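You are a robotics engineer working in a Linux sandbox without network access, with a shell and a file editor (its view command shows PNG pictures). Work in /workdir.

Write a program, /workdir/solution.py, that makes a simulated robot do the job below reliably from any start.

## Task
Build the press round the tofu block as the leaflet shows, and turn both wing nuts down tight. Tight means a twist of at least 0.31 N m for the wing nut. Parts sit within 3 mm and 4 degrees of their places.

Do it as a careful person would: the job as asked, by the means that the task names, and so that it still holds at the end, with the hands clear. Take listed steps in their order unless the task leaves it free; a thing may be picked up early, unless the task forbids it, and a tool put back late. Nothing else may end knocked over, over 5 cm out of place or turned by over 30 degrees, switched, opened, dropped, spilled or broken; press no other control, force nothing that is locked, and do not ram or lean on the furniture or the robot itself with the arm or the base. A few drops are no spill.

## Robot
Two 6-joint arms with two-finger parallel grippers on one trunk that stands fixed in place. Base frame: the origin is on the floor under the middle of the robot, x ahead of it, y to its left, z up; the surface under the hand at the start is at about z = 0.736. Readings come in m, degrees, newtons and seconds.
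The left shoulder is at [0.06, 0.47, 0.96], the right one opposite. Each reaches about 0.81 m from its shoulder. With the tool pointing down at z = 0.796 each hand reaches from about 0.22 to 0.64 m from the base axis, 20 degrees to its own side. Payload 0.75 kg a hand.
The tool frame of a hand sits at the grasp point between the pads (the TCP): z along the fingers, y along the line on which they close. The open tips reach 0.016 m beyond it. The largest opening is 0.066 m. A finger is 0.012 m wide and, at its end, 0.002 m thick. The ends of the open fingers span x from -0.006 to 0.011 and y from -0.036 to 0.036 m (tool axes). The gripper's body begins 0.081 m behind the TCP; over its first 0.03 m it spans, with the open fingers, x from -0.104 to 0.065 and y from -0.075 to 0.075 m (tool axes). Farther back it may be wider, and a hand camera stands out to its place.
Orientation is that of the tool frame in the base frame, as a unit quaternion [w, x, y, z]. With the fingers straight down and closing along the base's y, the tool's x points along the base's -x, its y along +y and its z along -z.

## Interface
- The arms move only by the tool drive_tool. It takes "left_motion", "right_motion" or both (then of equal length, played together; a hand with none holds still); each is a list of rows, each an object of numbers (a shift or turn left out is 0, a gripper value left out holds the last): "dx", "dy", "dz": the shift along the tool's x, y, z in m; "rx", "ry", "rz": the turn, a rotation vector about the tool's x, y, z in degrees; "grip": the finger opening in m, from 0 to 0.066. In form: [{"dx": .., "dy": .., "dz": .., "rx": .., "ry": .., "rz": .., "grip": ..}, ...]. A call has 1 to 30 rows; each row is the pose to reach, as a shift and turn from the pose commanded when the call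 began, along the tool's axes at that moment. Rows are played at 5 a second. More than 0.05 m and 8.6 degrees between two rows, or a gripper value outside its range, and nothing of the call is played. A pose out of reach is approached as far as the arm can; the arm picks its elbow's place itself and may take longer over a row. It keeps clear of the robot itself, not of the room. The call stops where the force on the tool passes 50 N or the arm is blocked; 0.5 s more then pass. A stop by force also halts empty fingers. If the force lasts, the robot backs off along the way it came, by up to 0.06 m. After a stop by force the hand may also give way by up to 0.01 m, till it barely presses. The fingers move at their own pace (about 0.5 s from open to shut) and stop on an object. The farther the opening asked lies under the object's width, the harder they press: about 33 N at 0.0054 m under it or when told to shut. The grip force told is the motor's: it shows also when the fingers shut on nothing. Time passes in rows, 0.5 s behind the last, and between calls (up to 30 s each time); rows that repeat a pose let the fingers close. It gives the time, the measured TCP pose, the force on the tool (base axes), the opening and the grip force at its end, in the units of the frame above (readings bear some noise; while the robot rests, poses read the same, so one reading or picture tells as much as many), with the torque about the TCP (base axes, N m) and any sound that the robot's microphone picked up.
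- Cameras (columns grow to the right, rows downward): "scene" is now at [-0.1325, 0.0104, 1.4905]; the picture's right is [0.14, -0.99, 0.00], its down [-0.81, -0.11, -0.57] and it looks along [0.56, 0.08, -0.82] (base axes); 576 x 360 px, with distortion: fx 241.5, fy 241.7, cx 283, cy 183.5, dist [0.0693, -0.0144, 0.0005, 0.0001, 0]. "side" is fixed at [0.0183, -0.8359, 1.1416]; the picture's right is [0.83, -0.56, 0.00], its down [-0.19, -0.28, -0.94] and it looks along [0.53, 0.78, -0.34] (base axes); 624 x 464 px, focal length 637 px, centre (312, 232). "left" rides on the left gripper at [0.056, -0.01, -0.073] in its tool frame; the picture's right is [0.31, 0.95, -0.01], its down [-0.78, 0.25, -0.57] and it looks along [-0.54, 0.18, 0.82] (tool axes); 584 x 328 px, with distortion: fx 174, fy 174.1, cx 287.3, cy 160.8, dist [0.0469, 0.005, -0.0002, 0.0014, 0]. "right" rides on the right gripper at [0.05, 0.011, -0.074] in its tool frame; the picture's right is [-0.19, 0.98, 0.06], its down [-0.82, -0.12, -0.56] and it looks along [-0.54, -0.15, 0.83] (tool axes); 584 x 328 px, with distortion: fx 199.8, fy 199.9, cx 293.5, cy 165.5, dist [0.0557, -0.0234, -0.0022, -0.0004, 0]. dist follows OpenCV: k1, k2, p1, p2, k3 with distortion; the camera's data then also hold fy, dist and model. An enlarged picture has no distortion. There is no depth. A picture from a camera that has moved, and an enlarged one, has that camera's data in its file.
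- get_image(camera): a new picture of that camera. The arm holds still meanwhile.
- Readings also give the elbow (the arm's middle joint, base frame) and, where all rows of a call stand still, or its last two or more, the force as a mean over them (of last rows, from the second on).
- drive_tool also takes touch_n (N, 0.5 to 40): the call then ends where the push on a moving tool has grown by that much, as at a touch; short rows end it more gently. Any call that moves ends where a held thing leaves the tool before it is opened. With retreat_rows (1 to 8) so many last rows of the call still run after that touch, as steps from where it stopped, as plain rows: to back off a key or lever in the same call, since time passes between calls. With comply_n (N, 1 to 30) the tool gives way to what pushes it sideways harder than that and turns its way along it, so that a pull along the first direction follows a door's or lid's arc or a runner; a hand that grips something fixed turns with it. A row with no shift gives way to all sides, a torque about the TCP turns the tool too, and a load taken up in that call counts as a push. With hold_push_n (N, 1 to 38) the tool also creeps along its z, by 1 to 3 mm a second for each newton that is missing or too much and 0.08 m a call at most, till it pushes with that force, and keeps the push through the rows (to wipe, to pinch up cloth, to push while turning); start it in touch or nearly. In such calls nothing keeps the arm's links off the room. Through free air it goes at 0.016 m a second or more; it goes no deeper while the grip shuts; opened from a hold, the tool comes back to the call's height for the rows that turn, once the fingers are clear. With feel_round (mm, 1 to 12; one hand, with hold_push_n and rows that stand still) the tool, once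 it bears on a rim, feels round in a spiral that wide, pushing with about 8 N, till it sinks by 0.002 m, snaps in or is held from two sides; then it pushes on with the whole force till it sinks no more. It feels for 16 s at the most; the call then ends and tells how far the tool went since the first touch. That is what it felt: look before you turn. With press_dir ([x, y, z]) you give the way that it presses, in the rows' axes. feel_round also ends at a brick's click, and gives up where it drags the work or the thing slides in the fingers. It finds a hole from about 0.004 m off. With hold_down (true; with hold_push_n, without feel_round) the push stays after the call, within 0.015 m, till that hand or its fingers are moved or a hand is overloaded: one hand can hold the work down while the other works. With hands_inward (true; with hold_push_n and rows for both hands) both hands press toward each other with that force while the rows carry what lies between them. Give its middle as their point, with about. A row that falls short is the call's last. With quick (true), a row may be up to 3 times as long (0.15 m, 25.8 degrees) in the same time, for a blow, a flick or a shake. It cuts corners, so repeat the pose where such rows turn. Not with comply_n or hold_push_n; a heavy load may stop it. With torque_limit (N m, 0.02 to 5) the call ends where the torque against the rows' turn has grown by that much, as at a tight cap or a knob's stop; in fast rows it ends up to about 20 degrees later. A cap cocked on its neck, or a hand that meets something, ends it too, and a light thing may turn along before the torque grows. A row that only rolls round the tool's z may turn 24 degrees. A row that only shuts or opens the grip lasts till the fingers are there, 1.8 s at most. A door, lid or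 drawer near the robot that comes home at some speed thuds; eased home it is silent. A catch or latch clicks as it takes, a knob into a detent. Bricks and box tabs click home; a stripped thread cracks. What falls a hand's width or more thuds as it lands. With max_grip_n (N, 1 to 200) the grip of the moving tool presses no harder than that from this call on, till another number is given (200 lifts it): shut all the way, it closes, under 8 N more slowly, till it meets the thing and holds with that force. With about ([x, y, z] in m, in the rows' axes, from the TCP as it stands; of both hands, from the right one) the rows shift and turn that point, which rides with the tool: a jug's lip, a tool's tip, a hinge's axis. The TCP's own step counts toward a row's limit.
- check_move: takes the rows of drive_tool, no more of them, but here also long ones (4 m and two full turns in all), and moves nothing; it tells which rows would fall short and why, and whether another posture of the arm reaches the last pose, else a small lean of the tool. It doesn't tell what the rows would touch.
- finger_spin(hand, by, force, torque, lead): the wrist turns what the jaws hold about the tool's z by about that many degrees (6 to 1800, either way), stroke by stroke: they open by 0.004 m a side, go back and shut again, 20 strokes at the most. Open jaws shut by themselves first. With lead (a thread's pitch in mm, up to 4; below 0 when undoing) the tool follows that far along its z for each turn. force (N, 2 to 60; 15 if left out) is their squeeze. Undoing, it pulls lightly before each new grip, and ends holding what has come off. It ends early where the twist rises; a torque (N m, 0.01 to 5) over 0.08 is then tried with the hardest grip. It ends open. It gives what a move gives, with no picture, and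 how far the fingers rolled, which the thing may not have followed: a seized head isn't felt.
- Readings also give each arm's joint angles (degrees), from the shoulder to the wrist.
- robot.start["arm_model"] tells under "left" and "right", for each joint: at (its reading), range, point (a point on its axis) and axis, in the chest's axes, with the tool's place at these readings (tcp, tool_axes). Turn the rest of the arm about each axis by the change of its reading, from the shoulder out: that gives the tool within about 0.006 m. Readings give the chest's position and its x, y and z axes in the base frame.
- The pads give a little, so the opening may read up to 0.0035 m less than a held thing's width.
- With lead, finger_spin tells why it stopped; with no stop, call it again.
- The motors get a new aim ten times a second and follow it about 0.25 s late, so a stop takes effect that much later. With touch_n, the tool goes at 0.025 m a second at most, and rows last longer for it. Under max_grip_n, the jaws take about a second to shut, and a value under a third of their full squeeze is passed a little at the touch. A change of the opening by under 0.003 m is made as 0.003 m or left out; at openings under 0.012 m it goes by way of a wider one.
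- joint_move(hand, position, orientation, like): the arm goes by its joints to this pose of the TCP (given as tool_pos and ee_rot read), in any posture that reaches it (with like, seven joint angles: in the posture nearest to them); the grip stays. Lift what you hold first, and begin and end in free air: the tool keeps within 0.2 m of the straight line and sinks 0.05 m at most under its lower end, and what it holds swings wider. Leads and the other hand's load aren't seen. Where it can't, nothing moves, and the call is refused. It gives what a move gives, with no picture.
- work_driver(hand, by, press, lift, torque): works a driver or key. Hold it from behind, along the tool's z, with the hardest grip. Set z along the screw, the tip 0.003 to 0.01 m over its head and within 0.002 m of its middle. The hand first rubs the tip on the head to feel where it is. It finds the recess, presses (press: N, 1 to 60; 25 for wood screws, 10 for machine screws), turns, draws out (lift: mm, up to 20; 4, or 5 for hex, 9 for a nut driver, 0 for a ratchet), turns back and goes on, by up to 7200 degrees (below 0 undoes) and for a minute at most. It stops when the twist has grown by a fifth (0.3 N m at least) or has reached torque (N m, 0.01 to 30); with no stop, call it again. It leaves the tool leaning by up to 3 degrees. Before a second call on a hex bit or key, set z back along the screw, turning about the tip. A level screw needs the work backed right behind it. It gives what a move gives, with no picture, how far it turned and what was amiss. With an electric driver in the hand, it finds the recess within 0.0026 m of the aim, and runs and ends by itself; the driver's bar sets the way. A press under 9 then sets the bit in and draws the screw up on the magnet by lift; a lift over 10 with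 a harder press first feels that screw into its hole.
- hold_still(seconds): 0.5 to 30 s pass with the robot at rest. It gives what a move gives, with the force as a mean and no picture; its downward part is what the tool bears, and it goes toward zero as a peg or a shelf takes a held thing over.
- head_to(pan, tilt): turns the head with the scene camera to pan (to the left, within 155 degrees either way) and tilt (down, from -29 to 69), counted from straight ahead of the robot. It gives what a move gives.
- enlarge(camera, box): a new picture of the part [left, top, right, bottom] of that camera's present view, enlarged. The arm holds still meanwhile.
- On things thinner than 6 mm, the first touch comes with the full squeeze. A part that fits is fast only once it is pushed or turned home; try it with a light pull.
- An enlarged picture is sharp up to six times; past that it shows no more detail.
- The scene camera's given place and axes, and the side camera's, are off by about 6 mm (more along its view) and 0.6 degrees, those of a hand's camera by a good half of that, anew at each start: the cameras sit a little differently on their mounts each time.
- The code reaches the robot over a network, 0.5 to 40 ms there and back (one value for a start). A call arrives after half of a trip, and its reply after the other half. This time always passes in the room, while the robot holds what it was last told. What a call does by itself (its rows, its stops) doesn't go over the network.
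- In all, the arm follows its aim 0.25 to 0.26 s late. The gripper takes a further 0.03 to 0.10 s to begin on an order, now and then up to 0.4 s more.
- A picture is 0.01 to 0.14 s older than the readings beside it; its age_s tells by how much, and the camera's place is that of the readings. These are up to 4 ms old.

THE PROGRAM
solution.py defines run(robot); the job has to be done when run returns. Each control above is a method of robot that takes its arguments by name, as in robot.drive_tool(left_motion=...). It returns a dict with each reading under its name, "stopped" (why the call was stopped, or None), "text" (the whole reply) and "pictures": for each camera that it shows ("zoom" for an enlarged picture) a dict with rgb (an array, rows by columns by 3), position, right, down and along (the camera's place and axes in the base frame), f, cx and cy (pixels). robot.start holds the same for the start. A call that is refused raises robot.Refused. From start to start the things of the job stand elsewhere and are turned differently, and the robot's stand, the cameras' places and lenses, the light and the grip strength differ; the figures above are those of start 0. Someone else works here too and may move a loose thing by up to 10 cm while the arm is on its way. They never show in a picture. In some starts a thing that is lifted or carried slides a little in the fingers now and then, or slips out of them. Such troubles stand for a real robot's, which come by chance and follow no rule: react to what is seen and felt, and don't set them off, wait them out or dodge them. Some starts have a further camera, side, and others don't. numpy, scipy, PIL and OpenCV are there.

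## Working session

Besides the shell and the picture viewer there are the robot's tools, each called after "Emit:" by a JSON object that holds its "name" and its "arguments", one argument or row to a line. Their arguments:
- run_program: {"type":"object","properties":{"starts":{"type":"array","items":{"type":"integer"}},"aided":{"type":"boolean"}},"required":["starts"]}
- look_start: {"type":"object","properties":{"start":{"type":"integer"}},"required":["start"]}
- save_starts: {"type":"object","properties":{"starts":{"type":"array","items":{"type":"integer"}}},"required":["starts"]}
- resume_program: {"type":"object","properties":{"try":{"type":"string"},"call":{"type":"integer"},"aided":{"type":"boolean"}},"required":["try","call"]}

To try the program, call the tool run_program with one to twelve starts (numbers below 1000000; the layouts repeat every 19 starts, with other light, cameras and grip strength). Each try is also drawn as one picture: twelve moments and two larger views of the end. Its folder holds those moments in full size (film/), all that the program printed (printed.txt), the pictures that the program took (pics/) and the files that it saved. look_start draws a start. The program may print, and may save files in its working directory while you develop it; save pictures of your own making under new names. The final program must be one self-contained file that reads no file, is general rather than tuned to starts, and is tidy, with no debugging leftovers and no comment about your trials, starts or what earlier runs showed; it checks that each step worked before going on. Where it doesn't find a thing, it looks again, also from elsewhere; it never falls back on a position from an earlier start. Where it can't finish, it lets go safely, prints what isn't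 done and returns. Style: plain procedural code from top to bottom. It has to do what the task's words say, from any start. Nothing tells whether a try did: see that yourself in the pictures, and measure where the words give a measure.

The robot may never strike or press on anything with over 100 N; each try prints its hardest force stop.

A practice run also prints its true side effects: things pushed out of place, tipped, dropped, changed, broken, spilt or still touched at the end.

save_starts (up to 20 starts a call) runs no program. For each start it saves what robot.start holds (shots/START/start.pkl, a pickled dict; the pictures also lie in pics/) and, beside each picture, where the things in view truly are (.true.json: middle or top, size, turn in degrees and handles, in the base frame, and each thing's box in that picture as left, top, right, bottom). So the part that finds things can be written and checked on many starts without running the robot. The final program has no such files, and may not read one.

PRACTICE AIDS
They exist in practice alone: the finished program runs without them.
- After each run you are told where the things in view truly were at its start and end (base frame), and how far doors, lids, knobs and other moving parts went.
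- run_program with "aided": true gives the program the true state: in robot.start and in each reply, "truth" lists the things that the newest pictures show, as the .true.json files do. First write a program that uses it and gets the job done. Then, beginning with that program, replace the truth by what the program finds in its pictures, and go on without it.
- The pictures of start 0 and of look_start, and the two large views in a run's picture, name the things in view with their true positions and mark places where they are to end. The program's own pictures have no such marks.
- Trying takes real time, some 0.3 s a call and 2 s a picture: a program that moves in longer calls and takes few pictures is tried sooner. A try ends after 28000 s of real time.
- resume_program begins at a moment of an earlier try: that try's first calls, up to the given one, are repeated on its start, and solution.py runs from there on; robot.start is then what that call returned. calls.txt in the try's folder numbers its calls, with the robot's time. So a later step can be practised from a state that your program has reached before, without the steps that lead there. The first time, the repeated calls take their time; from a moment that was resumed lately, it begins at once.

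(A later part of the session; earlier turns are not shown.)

```bash
cd /workdir; cat src/e_kinematics.py src/f_motion.py
```

```text
# ---------------------------------------------------------------- the arms' kinematics
# Joints, in radians and with the same sense on both sides: waist, shoulder, elbow, forearm roll, wrist, hand roll.

UPPER_ARM, UPPER_ARM_LEAN, FOREARM, HAND = 0.30585, 11.22 * DEG, 0.3, 0.2
JOINT_AXES = np.array([Z, Y, Y, Z, Y, Z])
LOWEST = np.array([-150, -60, 26, -100, 14, -168]) * DEG
HIGHEST = np.array([150, 69, 150, 100, 120, 168]) * DEG
MIDDLE = np.array([0.45, 0, TABLE])


def solve_joints(arm, poses):
    """The joints that give these tool poses. Out of reach, the elbow comes out below its limit."""
    axes = poses[..., :3, :3]
    wrist = poses[..., :3, 3] - HAND * axes[..., 2] - arm["shoulder"]
    span = np.linalg.norm(wrist, axis=-1)
    waist = np.arctan2(wrist[..., 1], wrist[..., 0])
    bend = np.arccos(np.clip((span ** 2 - UPPER_ARM ** 2 - FOREARM ** 2) / (2 * UPPER_ARM * FOREARM), -1, 1))
    upper = np.arccos(wrist[..., 2] / span) - np.arctan2(FOREARM * np.sin(bend), UPPER_ARM + FOREARM * np.cos(bend))
    forearm = Rotation.from_euler("ZY", np.stack([waist, upper + bend], -1)).as_matrix()
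    rest = np.swapaxes(forearm, -1, -2) @ axes
    return np.stack([waist, upper - UPPER_ARM_LEAN, bend + UPPER_ARM_LEAN, np.arctan2(rest[..., 1, 2], rest[..., 0, 2]),
                     np.arccos(np.clip(rest[..., 2, 2], -1, 1)), np.arctan2(rest[..., 2, 1], -rest[..., 2, 0])], -1)


def arm_frames(arm, joints):
    """The frame behind each joint, and last the tool's."""
    elbow = UPPER_ARM * (np.sin(UPPER_ARM_LEAN) * X + np.cos(UPPER_ARM_LEAN) * Z)
    frames = [shift(arm["shoulder"])]
    for link, axis, angle in zip((0, 0, elbow, FOREARM * Z, 0, 0), JOINT_AXES, joints):
        frames.append(frames[-1] @ shift(link) @ turn(axis * angle))
    return np.array(frames[1:] + [frames[-1] @ shift(HAND * Z)])


def within_limits(joints):
    return ((joints > LOWEST) & (joints < HIGHEST)).all(-1)


# ---------------------------------------------------------------- where a hand truly is
# An arm's error is a shift and turn of the whole arm, a stretch of the room, a shift of the tool, the joints' offsets,
# a wobble of two wrist joints, and a remainder that holds only near the present pose. A Kalman filter follows it.

WHOLE, STRETCH, TOOL, OFFSETS, WOBBLE, LOCAL = slice(6), 6, slice(7, 10), slice(10, 16), slice(16, 20), slice(20, 26)
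ERROR_SPREAD = np.r_[[10 * MM] * 3, [0.6 * DEG] * 3, 0.015, [0.8 * MM] * 3, np.r_[0.7, 0.4, 0.3, 2.2, 2.4, 1.8] * DEG,
                     [0.15 * DEG] * 4, [0.35 * MM] * 3, [0.07 * DEG] * 3]


def joint_offsets(error, joints):
    offsets = error[OFFSETS] + 0 * joints
    offsets[..., 3:5] += error[WOBBLE][:2] * np.sin(joints[..., 3:5]) + error[WOBBLE][2:] * np.cos(joints[..., 3:5])
    return offsets


def stretched(poses, factor):
    poses = np.array(poses)
    poses[..., :3, 3] = MIDDLE + (poses[..., :3, 3] - MIDDLE) * factor
    return poses


def true_pose(arm, joints, change=0):
    """Where the tool is when the joints read so."""
    error = arm["error"] + change
    pose = stretched(arm_frames(arm, joints + joint_offsets(error, joints))[-1], 1 + error[STRETCH])
    return twist(error[WHOLE], MIDDLE) @ pose @ shift(error[TOOL]) @ twist(error[LOCAL], 0 * Z)


def hand_pose(arm):
    return true_pose(arm, arm["joints"])


def joints_for(arm, poses):
    """What the joints must read for the tool to be truly at these poses."""
    error = arm["error"]
    poses = inverse(twist(error[WHOLE], MIDDLE)) @ poses @ inverse(shift(error[TOOL]) @ twist(error[LOCAL], 0 * Z))
    joints = solve_joints(arm, stretched(poses, 1 / (1 + error[STRETCH])))
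    return joints - joint_offsets(error, joints - error[OFFSETS])


def error_effects(arm, joints):
    pose = true_pose(arm, joints)
    return np.array([difference(pose, true_pose(arm, joints, 1e-5 * way)) for way in np.eye(len(ERROR_SPREAD))]).T / 1e-5


def learn_error(arm, joints, pose, doubt):
    """Takes in that the tool was seen at this pose, with that doubt left, while the joints read so."""
    effects = error_effects(arm, joints)
    expected = effects @ arm["doubt"] @ effects.T
    gain = np.linalg.solve(expected, effects @ arm["doubt"]).T
    for _ in range(2):
        arm["error"] = arm["error"] + gain @ difference(true_pose(arm, joints), pose)
    arm["doubt"] = arm["doubt"] - gain @ (expected - doubt) @ gain.T


def forget_error(arm, which, factor=1.0):
    arm["error"][which] = 0
    arm["doubt"][which, :] = arm["doubt"][:, which] = 0
    own = np.arange(len(ERROR_SPREAD))[which]
    arm["doubt"][own, own] = (factor * ERROR_SPREAD[which]) ** 2


# ---------------------------------------------------------------- moving the arms
# A joint comes to rest short of its command, by an amount that depends on the way it went. The command leads by that.

SIDES = ("left", "right")
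OPEN, HOVER = 0.066, 0.035
WEIGHTS = {"tofu": 2.5, "plate": 0.8, "bar": 0.8, "wide side": 0.5, "wide end": 0.3, "narrow side": 0.25}


def new_arm(start, side):
    model = start["arm_model"][side]
    chest = shift(start["chest position"])
    chest[:3, :3] = np.transpose(start["chest axes"])
    tool = shift(model["tcp"])
    tool[:3, :3] = Rotation.from_matrix(np.transpose(model["tool_axes"])).as_matrix()
    arm = dict(side=side, shoulder=carry_points(chest, model["point"][1]), error=0 * ERROR_SPREAD,
               doubt=np.diag(ERROR_SPREAD ** 2), mount=inverse(chest @ tool) @ camera_pose(start["pictures"][side]),
               learned=np.zeros((2, 6)), grip=OPEN, held=None)
    note_readings(arm, start)
    return arm


def note_readings(arm, reply):
    side = arm["side"]
    arm["angles"] = reply[side + "_joint angles"]
    sense = -1 if side == "left" else 1
    joints = np.delete(arm["angles"], 2) * [sense, 1, 1, sense, 1, sense] * DEG
    frames = arm_frames(arm, joints)
    place = frames[-1, :3, 3]
    rates = np.cross(np.einsum("nij,nj->ni", frames[:-1, :3, :3], JOINT_AXES), place - frames[:-1, :3, 3]).T
    arm["joints"] = joints + np.linalg.pinv(rates) @ (reply[side + "_tool_pos"] - place)
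    arm["opening"] = reply[side + "_width"]
    arm["twist"] = float(frames[-1, :3, 2] @ reply[side + "_ft_torque"])


def leads(arm, joints):
    """By how much the command must lead each joint when it falls (first row) and when it grows (second row)."""
    forearm = FOREARM * np.sin(joints[1] + joints[2])
    radius = UPPER_ARM * np.sin(joints[1] + UPPER_ARM_LEAN) + forearm
    usual = [[-0.3, -4.2 * radius, -3.3 * forearm, -0.07, -0.3, -0.2], [0.3, -0.45, -0.1, 0.07, -0.15, 0.2]]
    weight = WEIGHTS.get(arm["held"]["kind"], 0) if arm["held"] else 0
    return (usual - 0.4 * weight * np.r_[0, radius, forearm, 0, 0, 0]) * DEG + arm["learned"]


def take_command(cell, arm):
    """Commands the arm to stay where it is, so that its command is known."""
    arm["command"] = arm["joints"] + leads(arm, arm["joints"]).mean(0)
    pose = arm_frames(arm, arm["command"])[-1]
    orientation = np.roll(Rotation.from_matrix(pose[:3, :3]).as_quat(), 1)
    try:
        note_readings(arm, cell["robot"].joint_move(hand=arm["side"], position=pose[:3, 3].tolist(),
                                                    orientation=orientation.tolist(), like=arm["angles"]))
    except cell["robot"].Refused:
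        arm["command"] = arm["joints"]


def play(cell, tracks, **options):
    """Plays rows of joint commands, given as (arm, rows) for one arm or both. Rows that are too long are split."""
    tracks = [(arm, np.r_[[arm["command"]], commands]) for arm, commands in tracks]
    marks = np.r_[0, np.cumsum(np.ceil(np.max([row_counts(arm, commands, 0.048) for arm, commands in tracks], 0)))]
    for first in range(1, int(marks[-1]) + 1, 30):
        motions = {}
        for arm, commands in tracks:
            origin = inverse(arm_frames(arm, arm["command"])[-1])
            motions[arm["side"] + "_motion"] = rows = []
            for command in interpolate(np.arange(first, marks[-1] + 1)[:30], marks, commands):
                step = origin @ arm_frames(arm, command)[-1]
                values = np.r_[step[:3, 3], turn_vector(step) / DEG, arm["grip"]]
                rows.append(dict(zip(("dx", "dy", "dz", "rx", "ry", "rz", "grip"), values.tolist())))
                arm["command"] = command
        reply = cell["robot"].drive_tool(**motions, **options)
        for arm in cell["arms"]:
            note_readings(arm, reply)
        if reply["stopped"] or "out of reach" in reply["text"]:
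            for arm in cell["arms"]:
                take_command(cell, arm)
            raise Failed(reply["stopped"] or "a hand could not reach its aim")


def row_counts(arm, path, pace):
    """How many rows each leg of a joint path takes at so many metres a row. A hand that only rolls may go faster."""
    poses = [arm_frames(arm, joints)[-1] for joints in path]
    steps = np.array([difference(a, b) for a, b in zip(poses, poses[1:])])
    fastest = 7.5 * DEG + 0.2 * pace if np.ptp(path[:, :5], axis=0).any() else 20 * DEG
    turns = np.linalg.norm(steps[:, 3:], axis=1) / min(fastest, pace / 0.12)
    return np.maximum(np.linalg.norm(steps[:, :3], axis=1) / pace, turns) + 1e-6


def follow(cell, paths, pace, learn=True):
    """Moves through joint readings, given as (arm, path) for one arm or both, easing in and out."""
    legs = len(paths[0][1])
    marks = np.linspace(0, legs, legs * int(np.ceil(16 / legs)) + 1)
    fine = [interpolate(marks, np.arange(legs + 1), np.r_[[arm["joints"]], path]) for arm, path in paths]
    counts = np.max([row_counts(arm, path, pace) for (arm, _), path in zip(paths, fine)], 0)
    rows = int(counts.sum() + 3)
    speeds = np.minimum(np.minimum(np.arange(rows), np.arange(rows)[::-1]) + 1, 3)
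    progress = np.r_[0, np.cumsum(speeds)] / speeds.sum() * counts.sum()
    tracks, ways = [], []
    for (arm, _), path in zip(paths, fine):
        aims = interpolate(progress, np.r_[0, np.cumsum(counts)], path)
        commands, way = [arm["command"]], np.zeros(6)
        for before, aim in zip(aims, aims[1:]):
            way = np.where(abs(aim - before) > 1e-7, np.sign(aim - before), way)
            commands.append(np.where(way == 0, commands[-1], aim + np.choose(way > 0, leads(arm, aim))))
        tracks.append((arm, commands[1:] + commands[-1:] * 2))
        ways.append(way)
    play(cell, tracks)
    if learn:
        for (arm, _), path, way in zip(paths, fine, ways):
            short = np.clip(path[-1] - arm["joints"], -DEG, DEG) * (way != 0)
            gain = 0.3 + np.r_[0.4, 0.4, 0.3, 0, 0, 0.15] * [way < 0, way > 0]
            arm["learned"] = np.clip(arm["learned"] + gain * short, -2 * DEG, 2 * DEG)


def straight_path(arm, goal):
    pose = hand_pose(arm)
    path = joints_for(arm, np.array([between(pose, goal, share) for share in np.linspace(0, 1, 9)[1:]]))
    path[:, 5] = np.unwrap(np.r_[arm["joints"][5], path[:, 5]])[1:]
    return np.clip(path, LOWEST - 0.7 * DEG, HIGHEST + 0.7 * DEG)


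def move_straight(cell, arm, goal, pace):
    follow(cell, [(arm, straight_path(arm, goal))], pace)


def rise(cell, arm):
    move_straight(cell, arm, shift(Z * HOVER) @ hand_pose(arm), 8 * MM)


def set_grip(cell, arm, opening, force=200):
    """Moves the fingers. A gentle squeeze is built up slowly, which takes some seconds."""
    arm["grip"] = float(np.clip(opening, 0, OPEN))
    for limit in [5] * 4 * (force < 10) + [force] * (3 if force < 10 else 1):
        play(cell, [(arm, [arm["command"]] * 4)], max_grip_n=limit)
        print('      grip', arm["opening"] / MM, cell["robot"].last[arm["side"] + "_gripper_force"]) if force < 10 else None


def weighed_misses(pose, goal, points):
    """How far points that ride with the tool are from their goals; height and slant count less than the rest."""
    shifts = (carry_points(goal, points) - carry_points(pose, points)) * [1, 1, 0.3]
    return np.r_[shifts.ravel() / np.sqrt(len(points)), 0.02 * difference(pose, goal)[3:]]


def step_to(cell, arm, goal, points, in_air=True, press=0.0):
    """A short, exact move of points that ride with the tool. Stiff joints stay still where the wrist can make up.

    press is how much farther down the shoulder alone is sent.
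    """
    joints = joints_for(arm, goal)
    joints[5] = arm["joints"][5] + wrap(joints[5] - arm["joints"][5])
    limited = np.clip(joints, LOWEST - 0.7 * DEG, HIGHEST + 0.7 * DEG)
    still = abs(limited - arm["joints"]) < np.r_[(0.15, 0, 0.7) if in_air else (0.4, 0, 1.5), 0, 0, 0] * DEG
    free = ~still & (limited == joints)
    joints = np.where(still, arm["joints"], limited)
    misses = [weighed_misses(true_pose(arm, joints + 1e-5 * way), goal, points) for way in np.eye(7, 6)]
    joints[free] += np.linalg.lstsq((misses[6] - np.array(misses[:6])[free]).T / 1e-5, misses[6])[0]
    joints[1] += press / length((goal[:3, 3] - arm["shoulder"])[:2])
    if abs(joints[1] - arm["joints"][1]) < 0.07 * DEG:
        joints[1] = arm["joints"][1]
    follow(cell, [(arm, [joints])], 4 * MM, in_air)


def level_misses(arm, goal, points, change=0):
    return (carry_points(goal, points) - carry_points(true_pose(arm, arm["joints"] + change), points))[:, :2]


def steer(cell, arm, goal, points, keep, radius=0.0):
    """Brings points that ride with the tool over their goals by the wrist alone, by way of a circle if it has a radius.

    keep is the share of the joints' strain that is kept up against friction. With none, the wrist goes slack while
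    the arm presses on.
    """
    misses = np.array([level_misses(arm, goal, points, 1e-5 * way).ravel() for way in np.eye(7, 6)[3:]])
    circle = np.r_[ring_ways(10 if radius else 1) * radius, np.zeros((2, 3))][:, :2]
    changes = (misses[3] + np.tile(circle, len(points))) @ np.linalg.pinv((misses[3] - misses[:3]) / 1e-5, 0.05)
    strain = np.clip(arm["command"] - arm["joints"], -DEG, DEG)
    eased = arm["joints"] + keep * strain + (1 - keep) * leads(arm, arm["joints"]).mean(0)
    play(cell, [(arm, np.r_[(eased if keep else arm["command"])[:3], eased[3:]] + np.c_[0 * changes, changes])])


def centre(cell, arm, goal, points, tolerance, keep):
    for _ in range(8):
        print('      centre', difference(goal, hand_pose(arm)) / U6, '%.1f' % (np.linalg.norm(level_misses(arm, goal, points), axis=1).max() / MM))
        if np.linalg.norm(level_misses(arm, goal, points), axis=1).max() < tolerance:
            return
        steer(cell, arm, goal, points, keep)


def height_over(arm, goal, points):
    return (carry_points(hand_pose(arm), points) - carry_points(goal, points))[:, 2].mean()


def line_up(cell, arm, goal, points, tolerance, in_air=True):
    for _ in range(3):
        step_to(cell, arm, goal, points, in_air)
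        if -1.5 * MM < height_over(arm, goal, points) < 2.5 * MM:
            break
    centre(cell, arm, goal, points, tolerance, 0.5)


def sink(cell, arm, goal, points, lowest_height=0.5 * MM):
    """Goes down till the points are that high over their goals or meet a light resistance. Gives their height."""
    wanted = height = height_over(arm, goal, points)
    while height > lowest_height and height - wanted < 3 * MM:
        wanted, likely = min(wanted, height + 1.2 * MM) - 2.2 * MM, height - 1.2 * MM
        step_to(cell, arm, shift(Z * likely) @ goal, points, False, likely - wanted)
        height = height_over(arm, goal, points)
        print('      sink %.1f' % (wanted / MM), difference(goal, hand_pose(arm)) / U6)
    return height
```

```bash
cd /workdir; cat src/g_look.py
```

```text
# ---------------------------------------------------------------- looking

PART_COUNTS = {"tofu": 1, "wide side": 2, "plate": 1, "narrow side": 2, "bar": 1, "wide end": 2, "narrow end": 2,
               "collar": 2, "nut": 2}
REVERSIBLE = ("tofu", "wide side", "wide end", "bar", "collar")
UPPER_ARM_SHAPE, FOREARM_SHAPE = box_shape((-35, -45, 0), (95, 45, 335)), box_shape((-32, -35, -310), (32, 35, 25))


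def hand_body(arm, margin=1.5 * MM):
    return dict(shape=gripper_shape(arm["opening"], arm["mount"][:3, 3]), pose=hand_pose(arm), margin=margin)


def finger_body(arm):
    body = hand_body(arm, 0.8 * MM)
    body["shape"]["solids"] = body["shape"]["solids"][:4]
    return body


def arm_bodies(cell):
    bodies = []
    for arm in cell["arms"]:
        frames = twist(arm["error"][WHOLE], MIDDLE) @ arm_frames(arm, arm["joints"])
        bodies += [hand_body(arm, 3 * MM), dict(shape=UPPER_ARM_SHAPE, pose=frames[1]),
                   dict(shape=FOREARM_SHAPE, pose=frames[3])]
    return bodies


def enlarged(cell, name, pose, points):
    """An enlarged picture in which that camera, at that pose, shows these points."""
    picture = cell["robot"].start["pictures"][name]
    whole = np.array(picture["rgb"].shape[1::-1])
    pixels = project(dict(pose=pose, f=picture["f"], centre=(picture["cx"], picture["cy"])), points)[0]
    size = whole * np.clip((np.ptp(pixels, axis=0) / whole).max(), 1 / 6, 0.98)
    corner = np.clip((pixels.min(0) + pixels.max(0) - size) / 2, 0, whole - size)
    return cell["robot"].enlarge(camera=name, box=np.r_[corner, corner + size].astype(int).tolist())["pictures"]["zoom"]


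def scene_view(cell, points):
    pose = cell["scene"]["pose"]
    return make_view(enlarged(cell, "scene", pose, points), cell["scene"]["grey"], pose, arm_bodies(cell), cell["parts"])


def hand_view(cell, arm, points=None):
    side, pose = arm["side"], hand_pose(arm) @ arm["mount"]
    if points is None:
        picture = cell["robot"].get_image(camera=side)["pictures"][side]
    else:
        picture = enlarged(cell, side, pose, points)
    return dict(make_view(picture, arm["grey"], pose, [finger_body(arm)], cell["parts"]), joints=arm["joints"])


def table_views(cell):
    return [scene_view(cell, box_corners((NEAR, y - 0.3, TABLE), (FAR, y + 0.3, TABLE + 0.03))) for y in (-0.3, 0, 0.3)]


def fit_hand(arm, own_views, other_views, bodies, freedoms, others=()):
    """A fit in which the hand may be elsewhere than thought. Gives the tool's pose and the doubt about it."""
    joints = own_views[0]["joints"]
    tool = dict(pose=true_pose(arm, joints))
    riders = [tool] + [body for body in bodies if body is arm["held"]]
    for view in own_views:
        view["pose"], view["hiding"][0]["pose"] = tool["pose"] @ arm["mount"], tool["pose"]
        riders += [view, view["hiding"][0]]
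    effects = error_effects(arm, joints)
    free = freedom(riders, tool["pose"][:3, 3], effects @ arm["doubt"] @ effects.T)
    fit(own_views + other_views, bodies, [free] + freedoms, others)
    return tool["pose"], free["doubt"]


def resize(cell, size):
    cell.update(size=size, shapes=part_shapes(size))
    for part in cell["parts"]:
        part["shape"] = cell["shapes"][part["kind"]]


def find_base(cell, views):
    """Finds the base; how far off it seems tells the size of all the parts."""
    eye = cell["scene"]["pose"][:3, 3]
    found = []
    for size in np.arange(0.93, 1.14, 0.05) * MM:
        for base in search(views[1:2], part_shapes(size)["base"], 0, [], 1):
            fit(views, [base], [freedom([base], base["pose"][:3, 3], [0.02, 0.01, 0.02, 0, 0, DEG])])
            factor = (eye[2] - TABLE) / (eye[2] - base["pose"][2, 3])
            base["pose"][:3, 3] = eye + (base["pose"][:3, 3] - eye) * factor
            found.append(dict(base, kind="base", size=size * factor))
    cell["base"] = max(found, key=lambda base: base["match"], default=dict(match=0))
    if cell["base"]["match"] < 0.7:
        raise Failed("the base was not found")
    cell["parts"] = [cell["base"]]
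    resize(cell, cell["base"]["size"])


def missing_kinds(cell):
    return [kind for kind, count in PART_COUNTS.items() for _ in range(count - len(parts_of(cell, kind)))]


def find_standing_parts(cell, views):
    for kind in missing_kinds(cell):
        found = search(views, cell["shapes"][kind], DISH_FLOOR * MM * (kind == "tofu"), cell["parts"], 6)
        if found and found[0]["match"] > 0.86:
            cell["parts"].append(dict(found[0], kind=kind))
        if cell["fixtures"] or not found or found[0]["match"] < 0.9: print('  search', kind, [('%.2f' % f['match'], (f['pose'][:3, 3] / MM).round()) for f in found[:2]])


def find_dish(cell):
    """Finds the dish under the tofu, and its size, unless it shows better where it was."""
    tofu, known = parts_of(cell, "tofu")[0], parts_of(cell, "dish")
    cell["parts"] = [part for part in cell["parts"] if not among(part, known)]
    view = scene_view(cell, centre_of(tofu) + ring_ways(8) * 0.11)
    pose = level_pose(np.r_[centre_of(tofu)[:2], TABLE], yaw_of(tofu["pose"]))
    dishes = [dict(kind="dish", shape=finished(dish_shape(), size * MM), pose=pose) for size in np.arange(0.93, 1.13, 0.02)]
    for dish in dishes:
        fit([view], [dish], [sliding(dish, 8 * MM, 5 * DEG)], cell["parts"])
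    print('  dish', [round(d['match'], 2) for d in known + dishes])
    cell["parts"].append(max(known + dishes, key=lambda dish: dish["match"]))
    cell["parts"][-1].update({"home": dish["home"] for dish in known if "home" in dish})


def parts_of(cell, kind):
    return [part for part in cell["parts"] if part["kind"] == kind]


def forget_part(cell, part):
    cell["parts"] = [other for other in cell["parts"] if other is not part]


def press_parts(cell):
    return [cell["base"]] + cell["built"]


def loose_parts(cell):
    return [part for part in cell["parts"] if not among(part, press_parts(cell))]


def lookout_joints(arm):
    """High poses from which a hand's camera sees its side of the table."""
    side = np.sign(arm["shoulder"][1])
    poses = []
    for x, y, tilt, aside, spin in ((0.42, 0.33, 0, 0, -130), (0.58, 0.33, 15, 15, -60), (0.52, 0.18, 20, -20, 0),
                                    (0.42, 0.08, 25, 15, 70), (0.36, 0.17, 0, -10, 140)):
        bearing = np.arctan2(side * y - arm["shoulder"][1], x - arm["shoulder"][0])
        poses.append(level_pose((x, side * y, TABLE + 0.21), bearing) @ turn(np.r_[aside, -tilt, 0] * DEG)
                     @ turn(Y * np.pi) @ turn(-Z * side * spin * DEG))
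    return joints_for(arm, np.array(poses))


def relearn(arm, sightings, stretch):
    forget_error(arm, slice(None))
    forget_error(arm, STRETCH, stretch)
    for view, free in sightings:
        tool = view["pose"] @ inverse(arm["mount"])
        learn_error(arm, view["joints"], tool, free["doubt"])
        forget_error(arm, LOCAL)


def calibrate(cell, scene_views):
    """Finds where the cameras truly sit, how the arms err, and how large the parts truly are."""
    parts, sightings = cell["parts"], []
    for arm in cell["arms"]:
        views = []
        for joints in lookout_joints(arm):
            follow(cell, [(arm, [joints])], 0.045)
            views.append(hand_view(cell, arm))
        park(cell)
        on_tool = [dict(view, pose=arm["mount"], hiding=[]) for view in views]
        fit(on_tool, [dict(finger_body(arm), pose=np.eye(4), margin=0)],
            [freedom(on_tool, arm["mount"][:3, 3], [3 * MM] * 3 + [0.25 * DEG] * 3)])
        arm["mount"] = on_tool[0]["pose"]
        good = []
        for least, view in itertools.product((0.7, 0.55, 0.45), views):
            if not among(view, good):
                tool, doubt = fit_hand(arm, [view], [], parts, [])
                if view["match"] > least:
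                    learn_error(arm, view["joints"], tool, doubt)
                    forget_error(arm, LOCAL, 4)
                    good.append(view)
        if len(good) < 3:
            raise Failed(f"the {arm['side']} hand's camera did not find the parts")
        sightings.append([(view, freedom([view] + view["hiding"], view["hiding"][0]["pose"][:3, 3],
                                         [2 * MM] * 3 + [0.5 * DEG] * 3)) for view in good])
    head = freedom(scene_views + [cell["scene"]], cell["base"]["pose"][:3, 3], [2 * MM] * 3 + [0.6 * DEG] * 3)
    fit(scene_views + [view for own in sightings for view, _ in own], parts,
        [head] + [free for own in sightings for _, free in own] + [sliding(part, 2 * MM, 2 * DEG) for part in parts[1:]],
        rounds=4, guess=False)
    for arm, own in zip(cell["arms"], sightings):
        relearn(arm, own, 1)
    factor = 1 / (1 + np.mean([arm["error"][STRETCH] for arm in cell["arms"]]))
    for thing in parts + scene_views + [cell["scene"]] + [view for own in sightings for view, _ in own]:
        thing["pose"] = stretched(thing["pose"], factor)
    resize(cell, cell["size"] * factor)
    for arm, own in zip(cell["arms"], sightings):
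        relearn(arm, own, 0.2)


def survey(robot):
    start = robot.start
    cell = {"robot": robot, "arms": [new_arm(start, side) for side in SIDES], "parts": [], "built": [], "fixtures": [],
            "failed grips": [], "pulled": False, "dish moves": 0}
    for arm in cell["arms"]:
        arm["grey"] = table_grey(start["pictures"][arm["side"]])
        take_command(cell, arm)
    follow(cell, [(arm, [parked_joints(arm)]) for arm in cell["arms"]], 0.045)
    robot.head_to(pan=0, tilt=50)
    picture = robot.get_image(camera="scene")["pictures"]["scene"]
    cell["scene"] = dict(pose=camera_pose(picture), grey=table_grey(picture))
    views = table_views(cell)
    find_base(cell, views)
    find_standing_parts(cell, views)
    calibrate(cell, views)
    robot_frame = twist(np.mean([arm["error"][WHOLE] for arm in cell["arms"]], 0), MIDDLE)
    cell["front"] = carry_points(robot_frame, (0.225, 0, TABLE)) * [1, 1, 0] + Z * TABLE
    cell["fixtures"] = [dict(shape=box_shape((-400, -700, 0), corner), pose=shift(cell["front"]))
                        for corner in ((5, 700, 15), (-44, 700, 140))]
    review(cell)
    return cell


def set_poses(bodies, poses):
    for body, pose in zip(bodies, poses):
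        body["pose"] = pose


def wider_and_wider(members):
    """Yields how widely to search. A long part is also tried farther along, since its long edges suit anywhere."""
    yield from (1, 4)
    for slide in (-0.035, 0.035) * int(members[0]["shape"]["span"] > 0.04):
        motion = shift(slide * members[0]["pose"][:3, 0])
        set_poses(members, [motion @ member["pose"] for member in members])
        yield 4


def look(cell, arm, target, spread, axes=np.eye(3), about=None):
    """Fits the hand, the target and the parts round it to new pictures. Tells whether the target was there.

    spread is how far the target is likely to have shifted and turned, along these axes and about that point.
    """
    middle, base = centre_of(target), cell["base"]
    radius = max(target["shape"]["span"] + 0.03, 0.06)
    frame = middle + ring_ways(8) * radius
    own = [hand_view(cell, arm)] + ([hand_view(cell, arm, middle + ring_ways(8) * 0.045)] if radius < 0.07 else [])
    scene = scene_view(cell, np.r_[frame + Z * 0.02, frame - Z * 0.06])
    near = [part for part in cell["parts"] if length(centre_of(part) - middle) < 0.15 + part["shape"]["span"]]
    press, before = press_parts(cell), [part["pose"] for part in cell["parts"]]
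    best, members = dict(match=0.62, poses=before), press if target is base else [target]
    for factor in wider_and_wider(members):
        freedoms = [sliding(part, 0.5 * MM, 0.4 * DEG) for part in near if not among(part, [target, base])]
        if target is not base:
            freedoms.append(freedom(press, base["pose"][:3, 3], factor * np.r_[1.5 * MM, 1.5 * MM, 0, 0, 0, 0.6 * DEG]))
        freedoms.append(freedom(members, middle if about is None else about, factor * np.array(spread), axes))
        hand = fit_hand(arm, own, [scene], near, freedoms, [part for part in cell["parts"] if not among(part, near)])
        if target["seen"] > 12 and target["match"] > best["match"] + (0.05 if factor == 1 else 0.03 + 5 / target["seen"]):
            best = dict(match=target["match"], hand=hand, poses=[
                part["pose"] if part["match"] > 0.6 or among(part, press) else pose
                for part, pose in zip(cell["parts"], before)])
        set_poses(cell["parts"], before)
        if best["match"] > 0.88:
            break
    set_poses(cell["parts"], best["poses"])
    target["match"] = best["match"]
    if "hand" in best:
        learn_error(arm, arm["joints"], *best["hand"])
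    return "hand" in best


def refit(cell, views, members, far, angle):
    """Fits parts that slide together, widening the search where needed. Tells whether the first of them was there."""
    lead, before = members[0], [part["pose"] for part in members]
    best = dict(match=0.7, poses=before)
    for factor in wider_and_wider(members):
        fit(views, members, [freedom(members, lead["pose"][:3, 3], factor * np.r_[far, far, 0, 0, 0, angle])],
            [part for part in cell["parts"] if not among(part, members)])
        if lead["match"] > best["match"] + 0.05 or lead["seen"] < 8:
            best = dict(match=lead["match"], poses=[part["pose"] for part in members])
        set_poses(members, before)
        if best["match"] > 0.9:
            break
    set_poses(members, best["poses"])
    lead["match"] = best["match"]
    return best["poses"] is not before


def find_press_again(cell, views):
    base, press = cell["base"], press_parts(cell)
    for found in search(views, base["shape"], 0, loose_parts(cell), 4):
        motion = turned_like(found["pose"], base["pose"]) @ inverse(base["pose"])
        set_poses(press, [motion @ part["pose"] for part in press])
        if refit(cell, views, press, 3 * MM, 2 * DEG):
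            return
    raise Failed("the base was not found")


def lookout_views(cell, arm, points=None):
    """Views of the table, or of these points, from the arm's high poses."""
    park(cell, arm)
    arm["grip"], views = OPEN, []
    for joints in lookout_joints(arm):
        travel(cell, arm, joints)
        view = hand_view(cell, arm)
        tool, doubt = fit_hand(arm, [view], [], cell["parts"], [])
        if view["match"] > 0.7:
            learn_error(arm, arm["joints"], tool, doubt)
        views.append(hand_view(cell, arm, points))
    return views


def with_changes(cell, view):
    return dict(view, changed=changed_pixels(view, cell["press view"])) if "press view" in cell else view


def likely_spots(cell, shape, views):
    """The two points on the table where the views most seem to show this shape, standing or lying."""
    guesses = [guess for view in views for roll in (0, 90 * DEG)
               for guess in level_guesses(view, shape, 0, roll, cell["parts"])]
    spots = []
    for _, pose in sorted(guesses, key=lambda guess: -guess[0]):
        spot = centre_of(dict(shape=shape, pose=pose))
        if all(length(spot - other) > shape["span"] + 0.02 for other in spots):
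            spots.append(spot)
    return spots[:2]


def find_near(cell, kind, spot):
    """Looks at that spot from several sides for a part that may lie anyhow. Tells whether it was there."""
    shape = cell["shapes"][kind]
    frame = spot + ring_ways(8) * (shape["span"] + 0.05)
    park(cell)
    views = [with_changes(cell, scene_view(cell, frame))]
    views += lookout_views(cell, cell["arms"][int(spot[1] < 0)], frame)
    guesses = tumbled_guesses(views, shape, spot, cell["parts"])
    for part in fitted_guesses(views, shape, guesses, cell["parts"], 8, True):
        print('  near', kind, '%.2f/%d' % (part["match"], part["seen"]), (centre_of(part) - Z * TABLE) / MM, Rotation.from_matrix(part["pose"][:3, :3]).as_euler('ZYX') / DEG, *['%.2f' % v['match'] for v in views])
        if part["match"] > 0.75 and gaps(shape, [part["pose"]], cell["parts"])[0] > -4 * MM:
            if kind in REVERSIBLE and part["pose"][2, 2] < 0:
                part["pose"] = part["pose"] @ turn(X * np.pi, Z * shape["top"] / 2)
            standing = level_pose(np.r_[centre_of(part)[:2], TABLE], yaw_of(part["pose"]))
            if abs(carry_points(standing - part["pose"], shape["corners"])).max() < 2 * MM:
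                part["pose"] = standing
            cell["parts"].append(dict(part, kind=kind))
            return True
    return False


def find_lost(cell, kind):
    """Looks for a part with the head's camera, and then with each hand's."""
    for arm in [None] + cell["arms"]:
        park(cell)
        views = lookout_views(cell, arm) if arm else [with_changes(cell, view) for view in table_views(cell)]
        if any(find_near(cell, kind, spot) for spot in likely_spots(cell, cell["shapes"][kind], views)):
            break
    park(cell)


def review(cell):
    """Looks over the table with the arms away, and finds again whatever is not where it was thought to be."""
    park(cell)
    views, press = table_views(cell), press_parts(cell)
    if not refit(cell, views, press, 2 * MM, 1.5 * DEG):
        find_press_again(cell, views)
    loose = loose_parts(cell)
    before = [part["pose"] for part in loose]
    cell["parts"] = press + [part for part in loose_parts(cell)
                             if refit(cell, views, [part], 3 * MM, 3 * DEG) or part["kind"] == "dish"]
    print('  review', *['%s %.2f %s%s' % (p['kind'], p['match'], (difference(b, p['pose']) / U6)[[0, 1, 5]], '' if among(p, cell['parts']) else ' LOST') for p, b in zip(loose, before) if p['match'] < .88 or length(difference(b, p['pose'])[:3]) > 1.5 * MM])
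    dish_known = parts_of(cell, "tofu") and parts_of(cell, "dish")
    find_standing_parts(cell, views)
    for kind in missing_kinds(cell):
        find_lost(cell, kind)
    if parts_of(cell, "tofu") and not dish_known:
        find_dish(cell)
```

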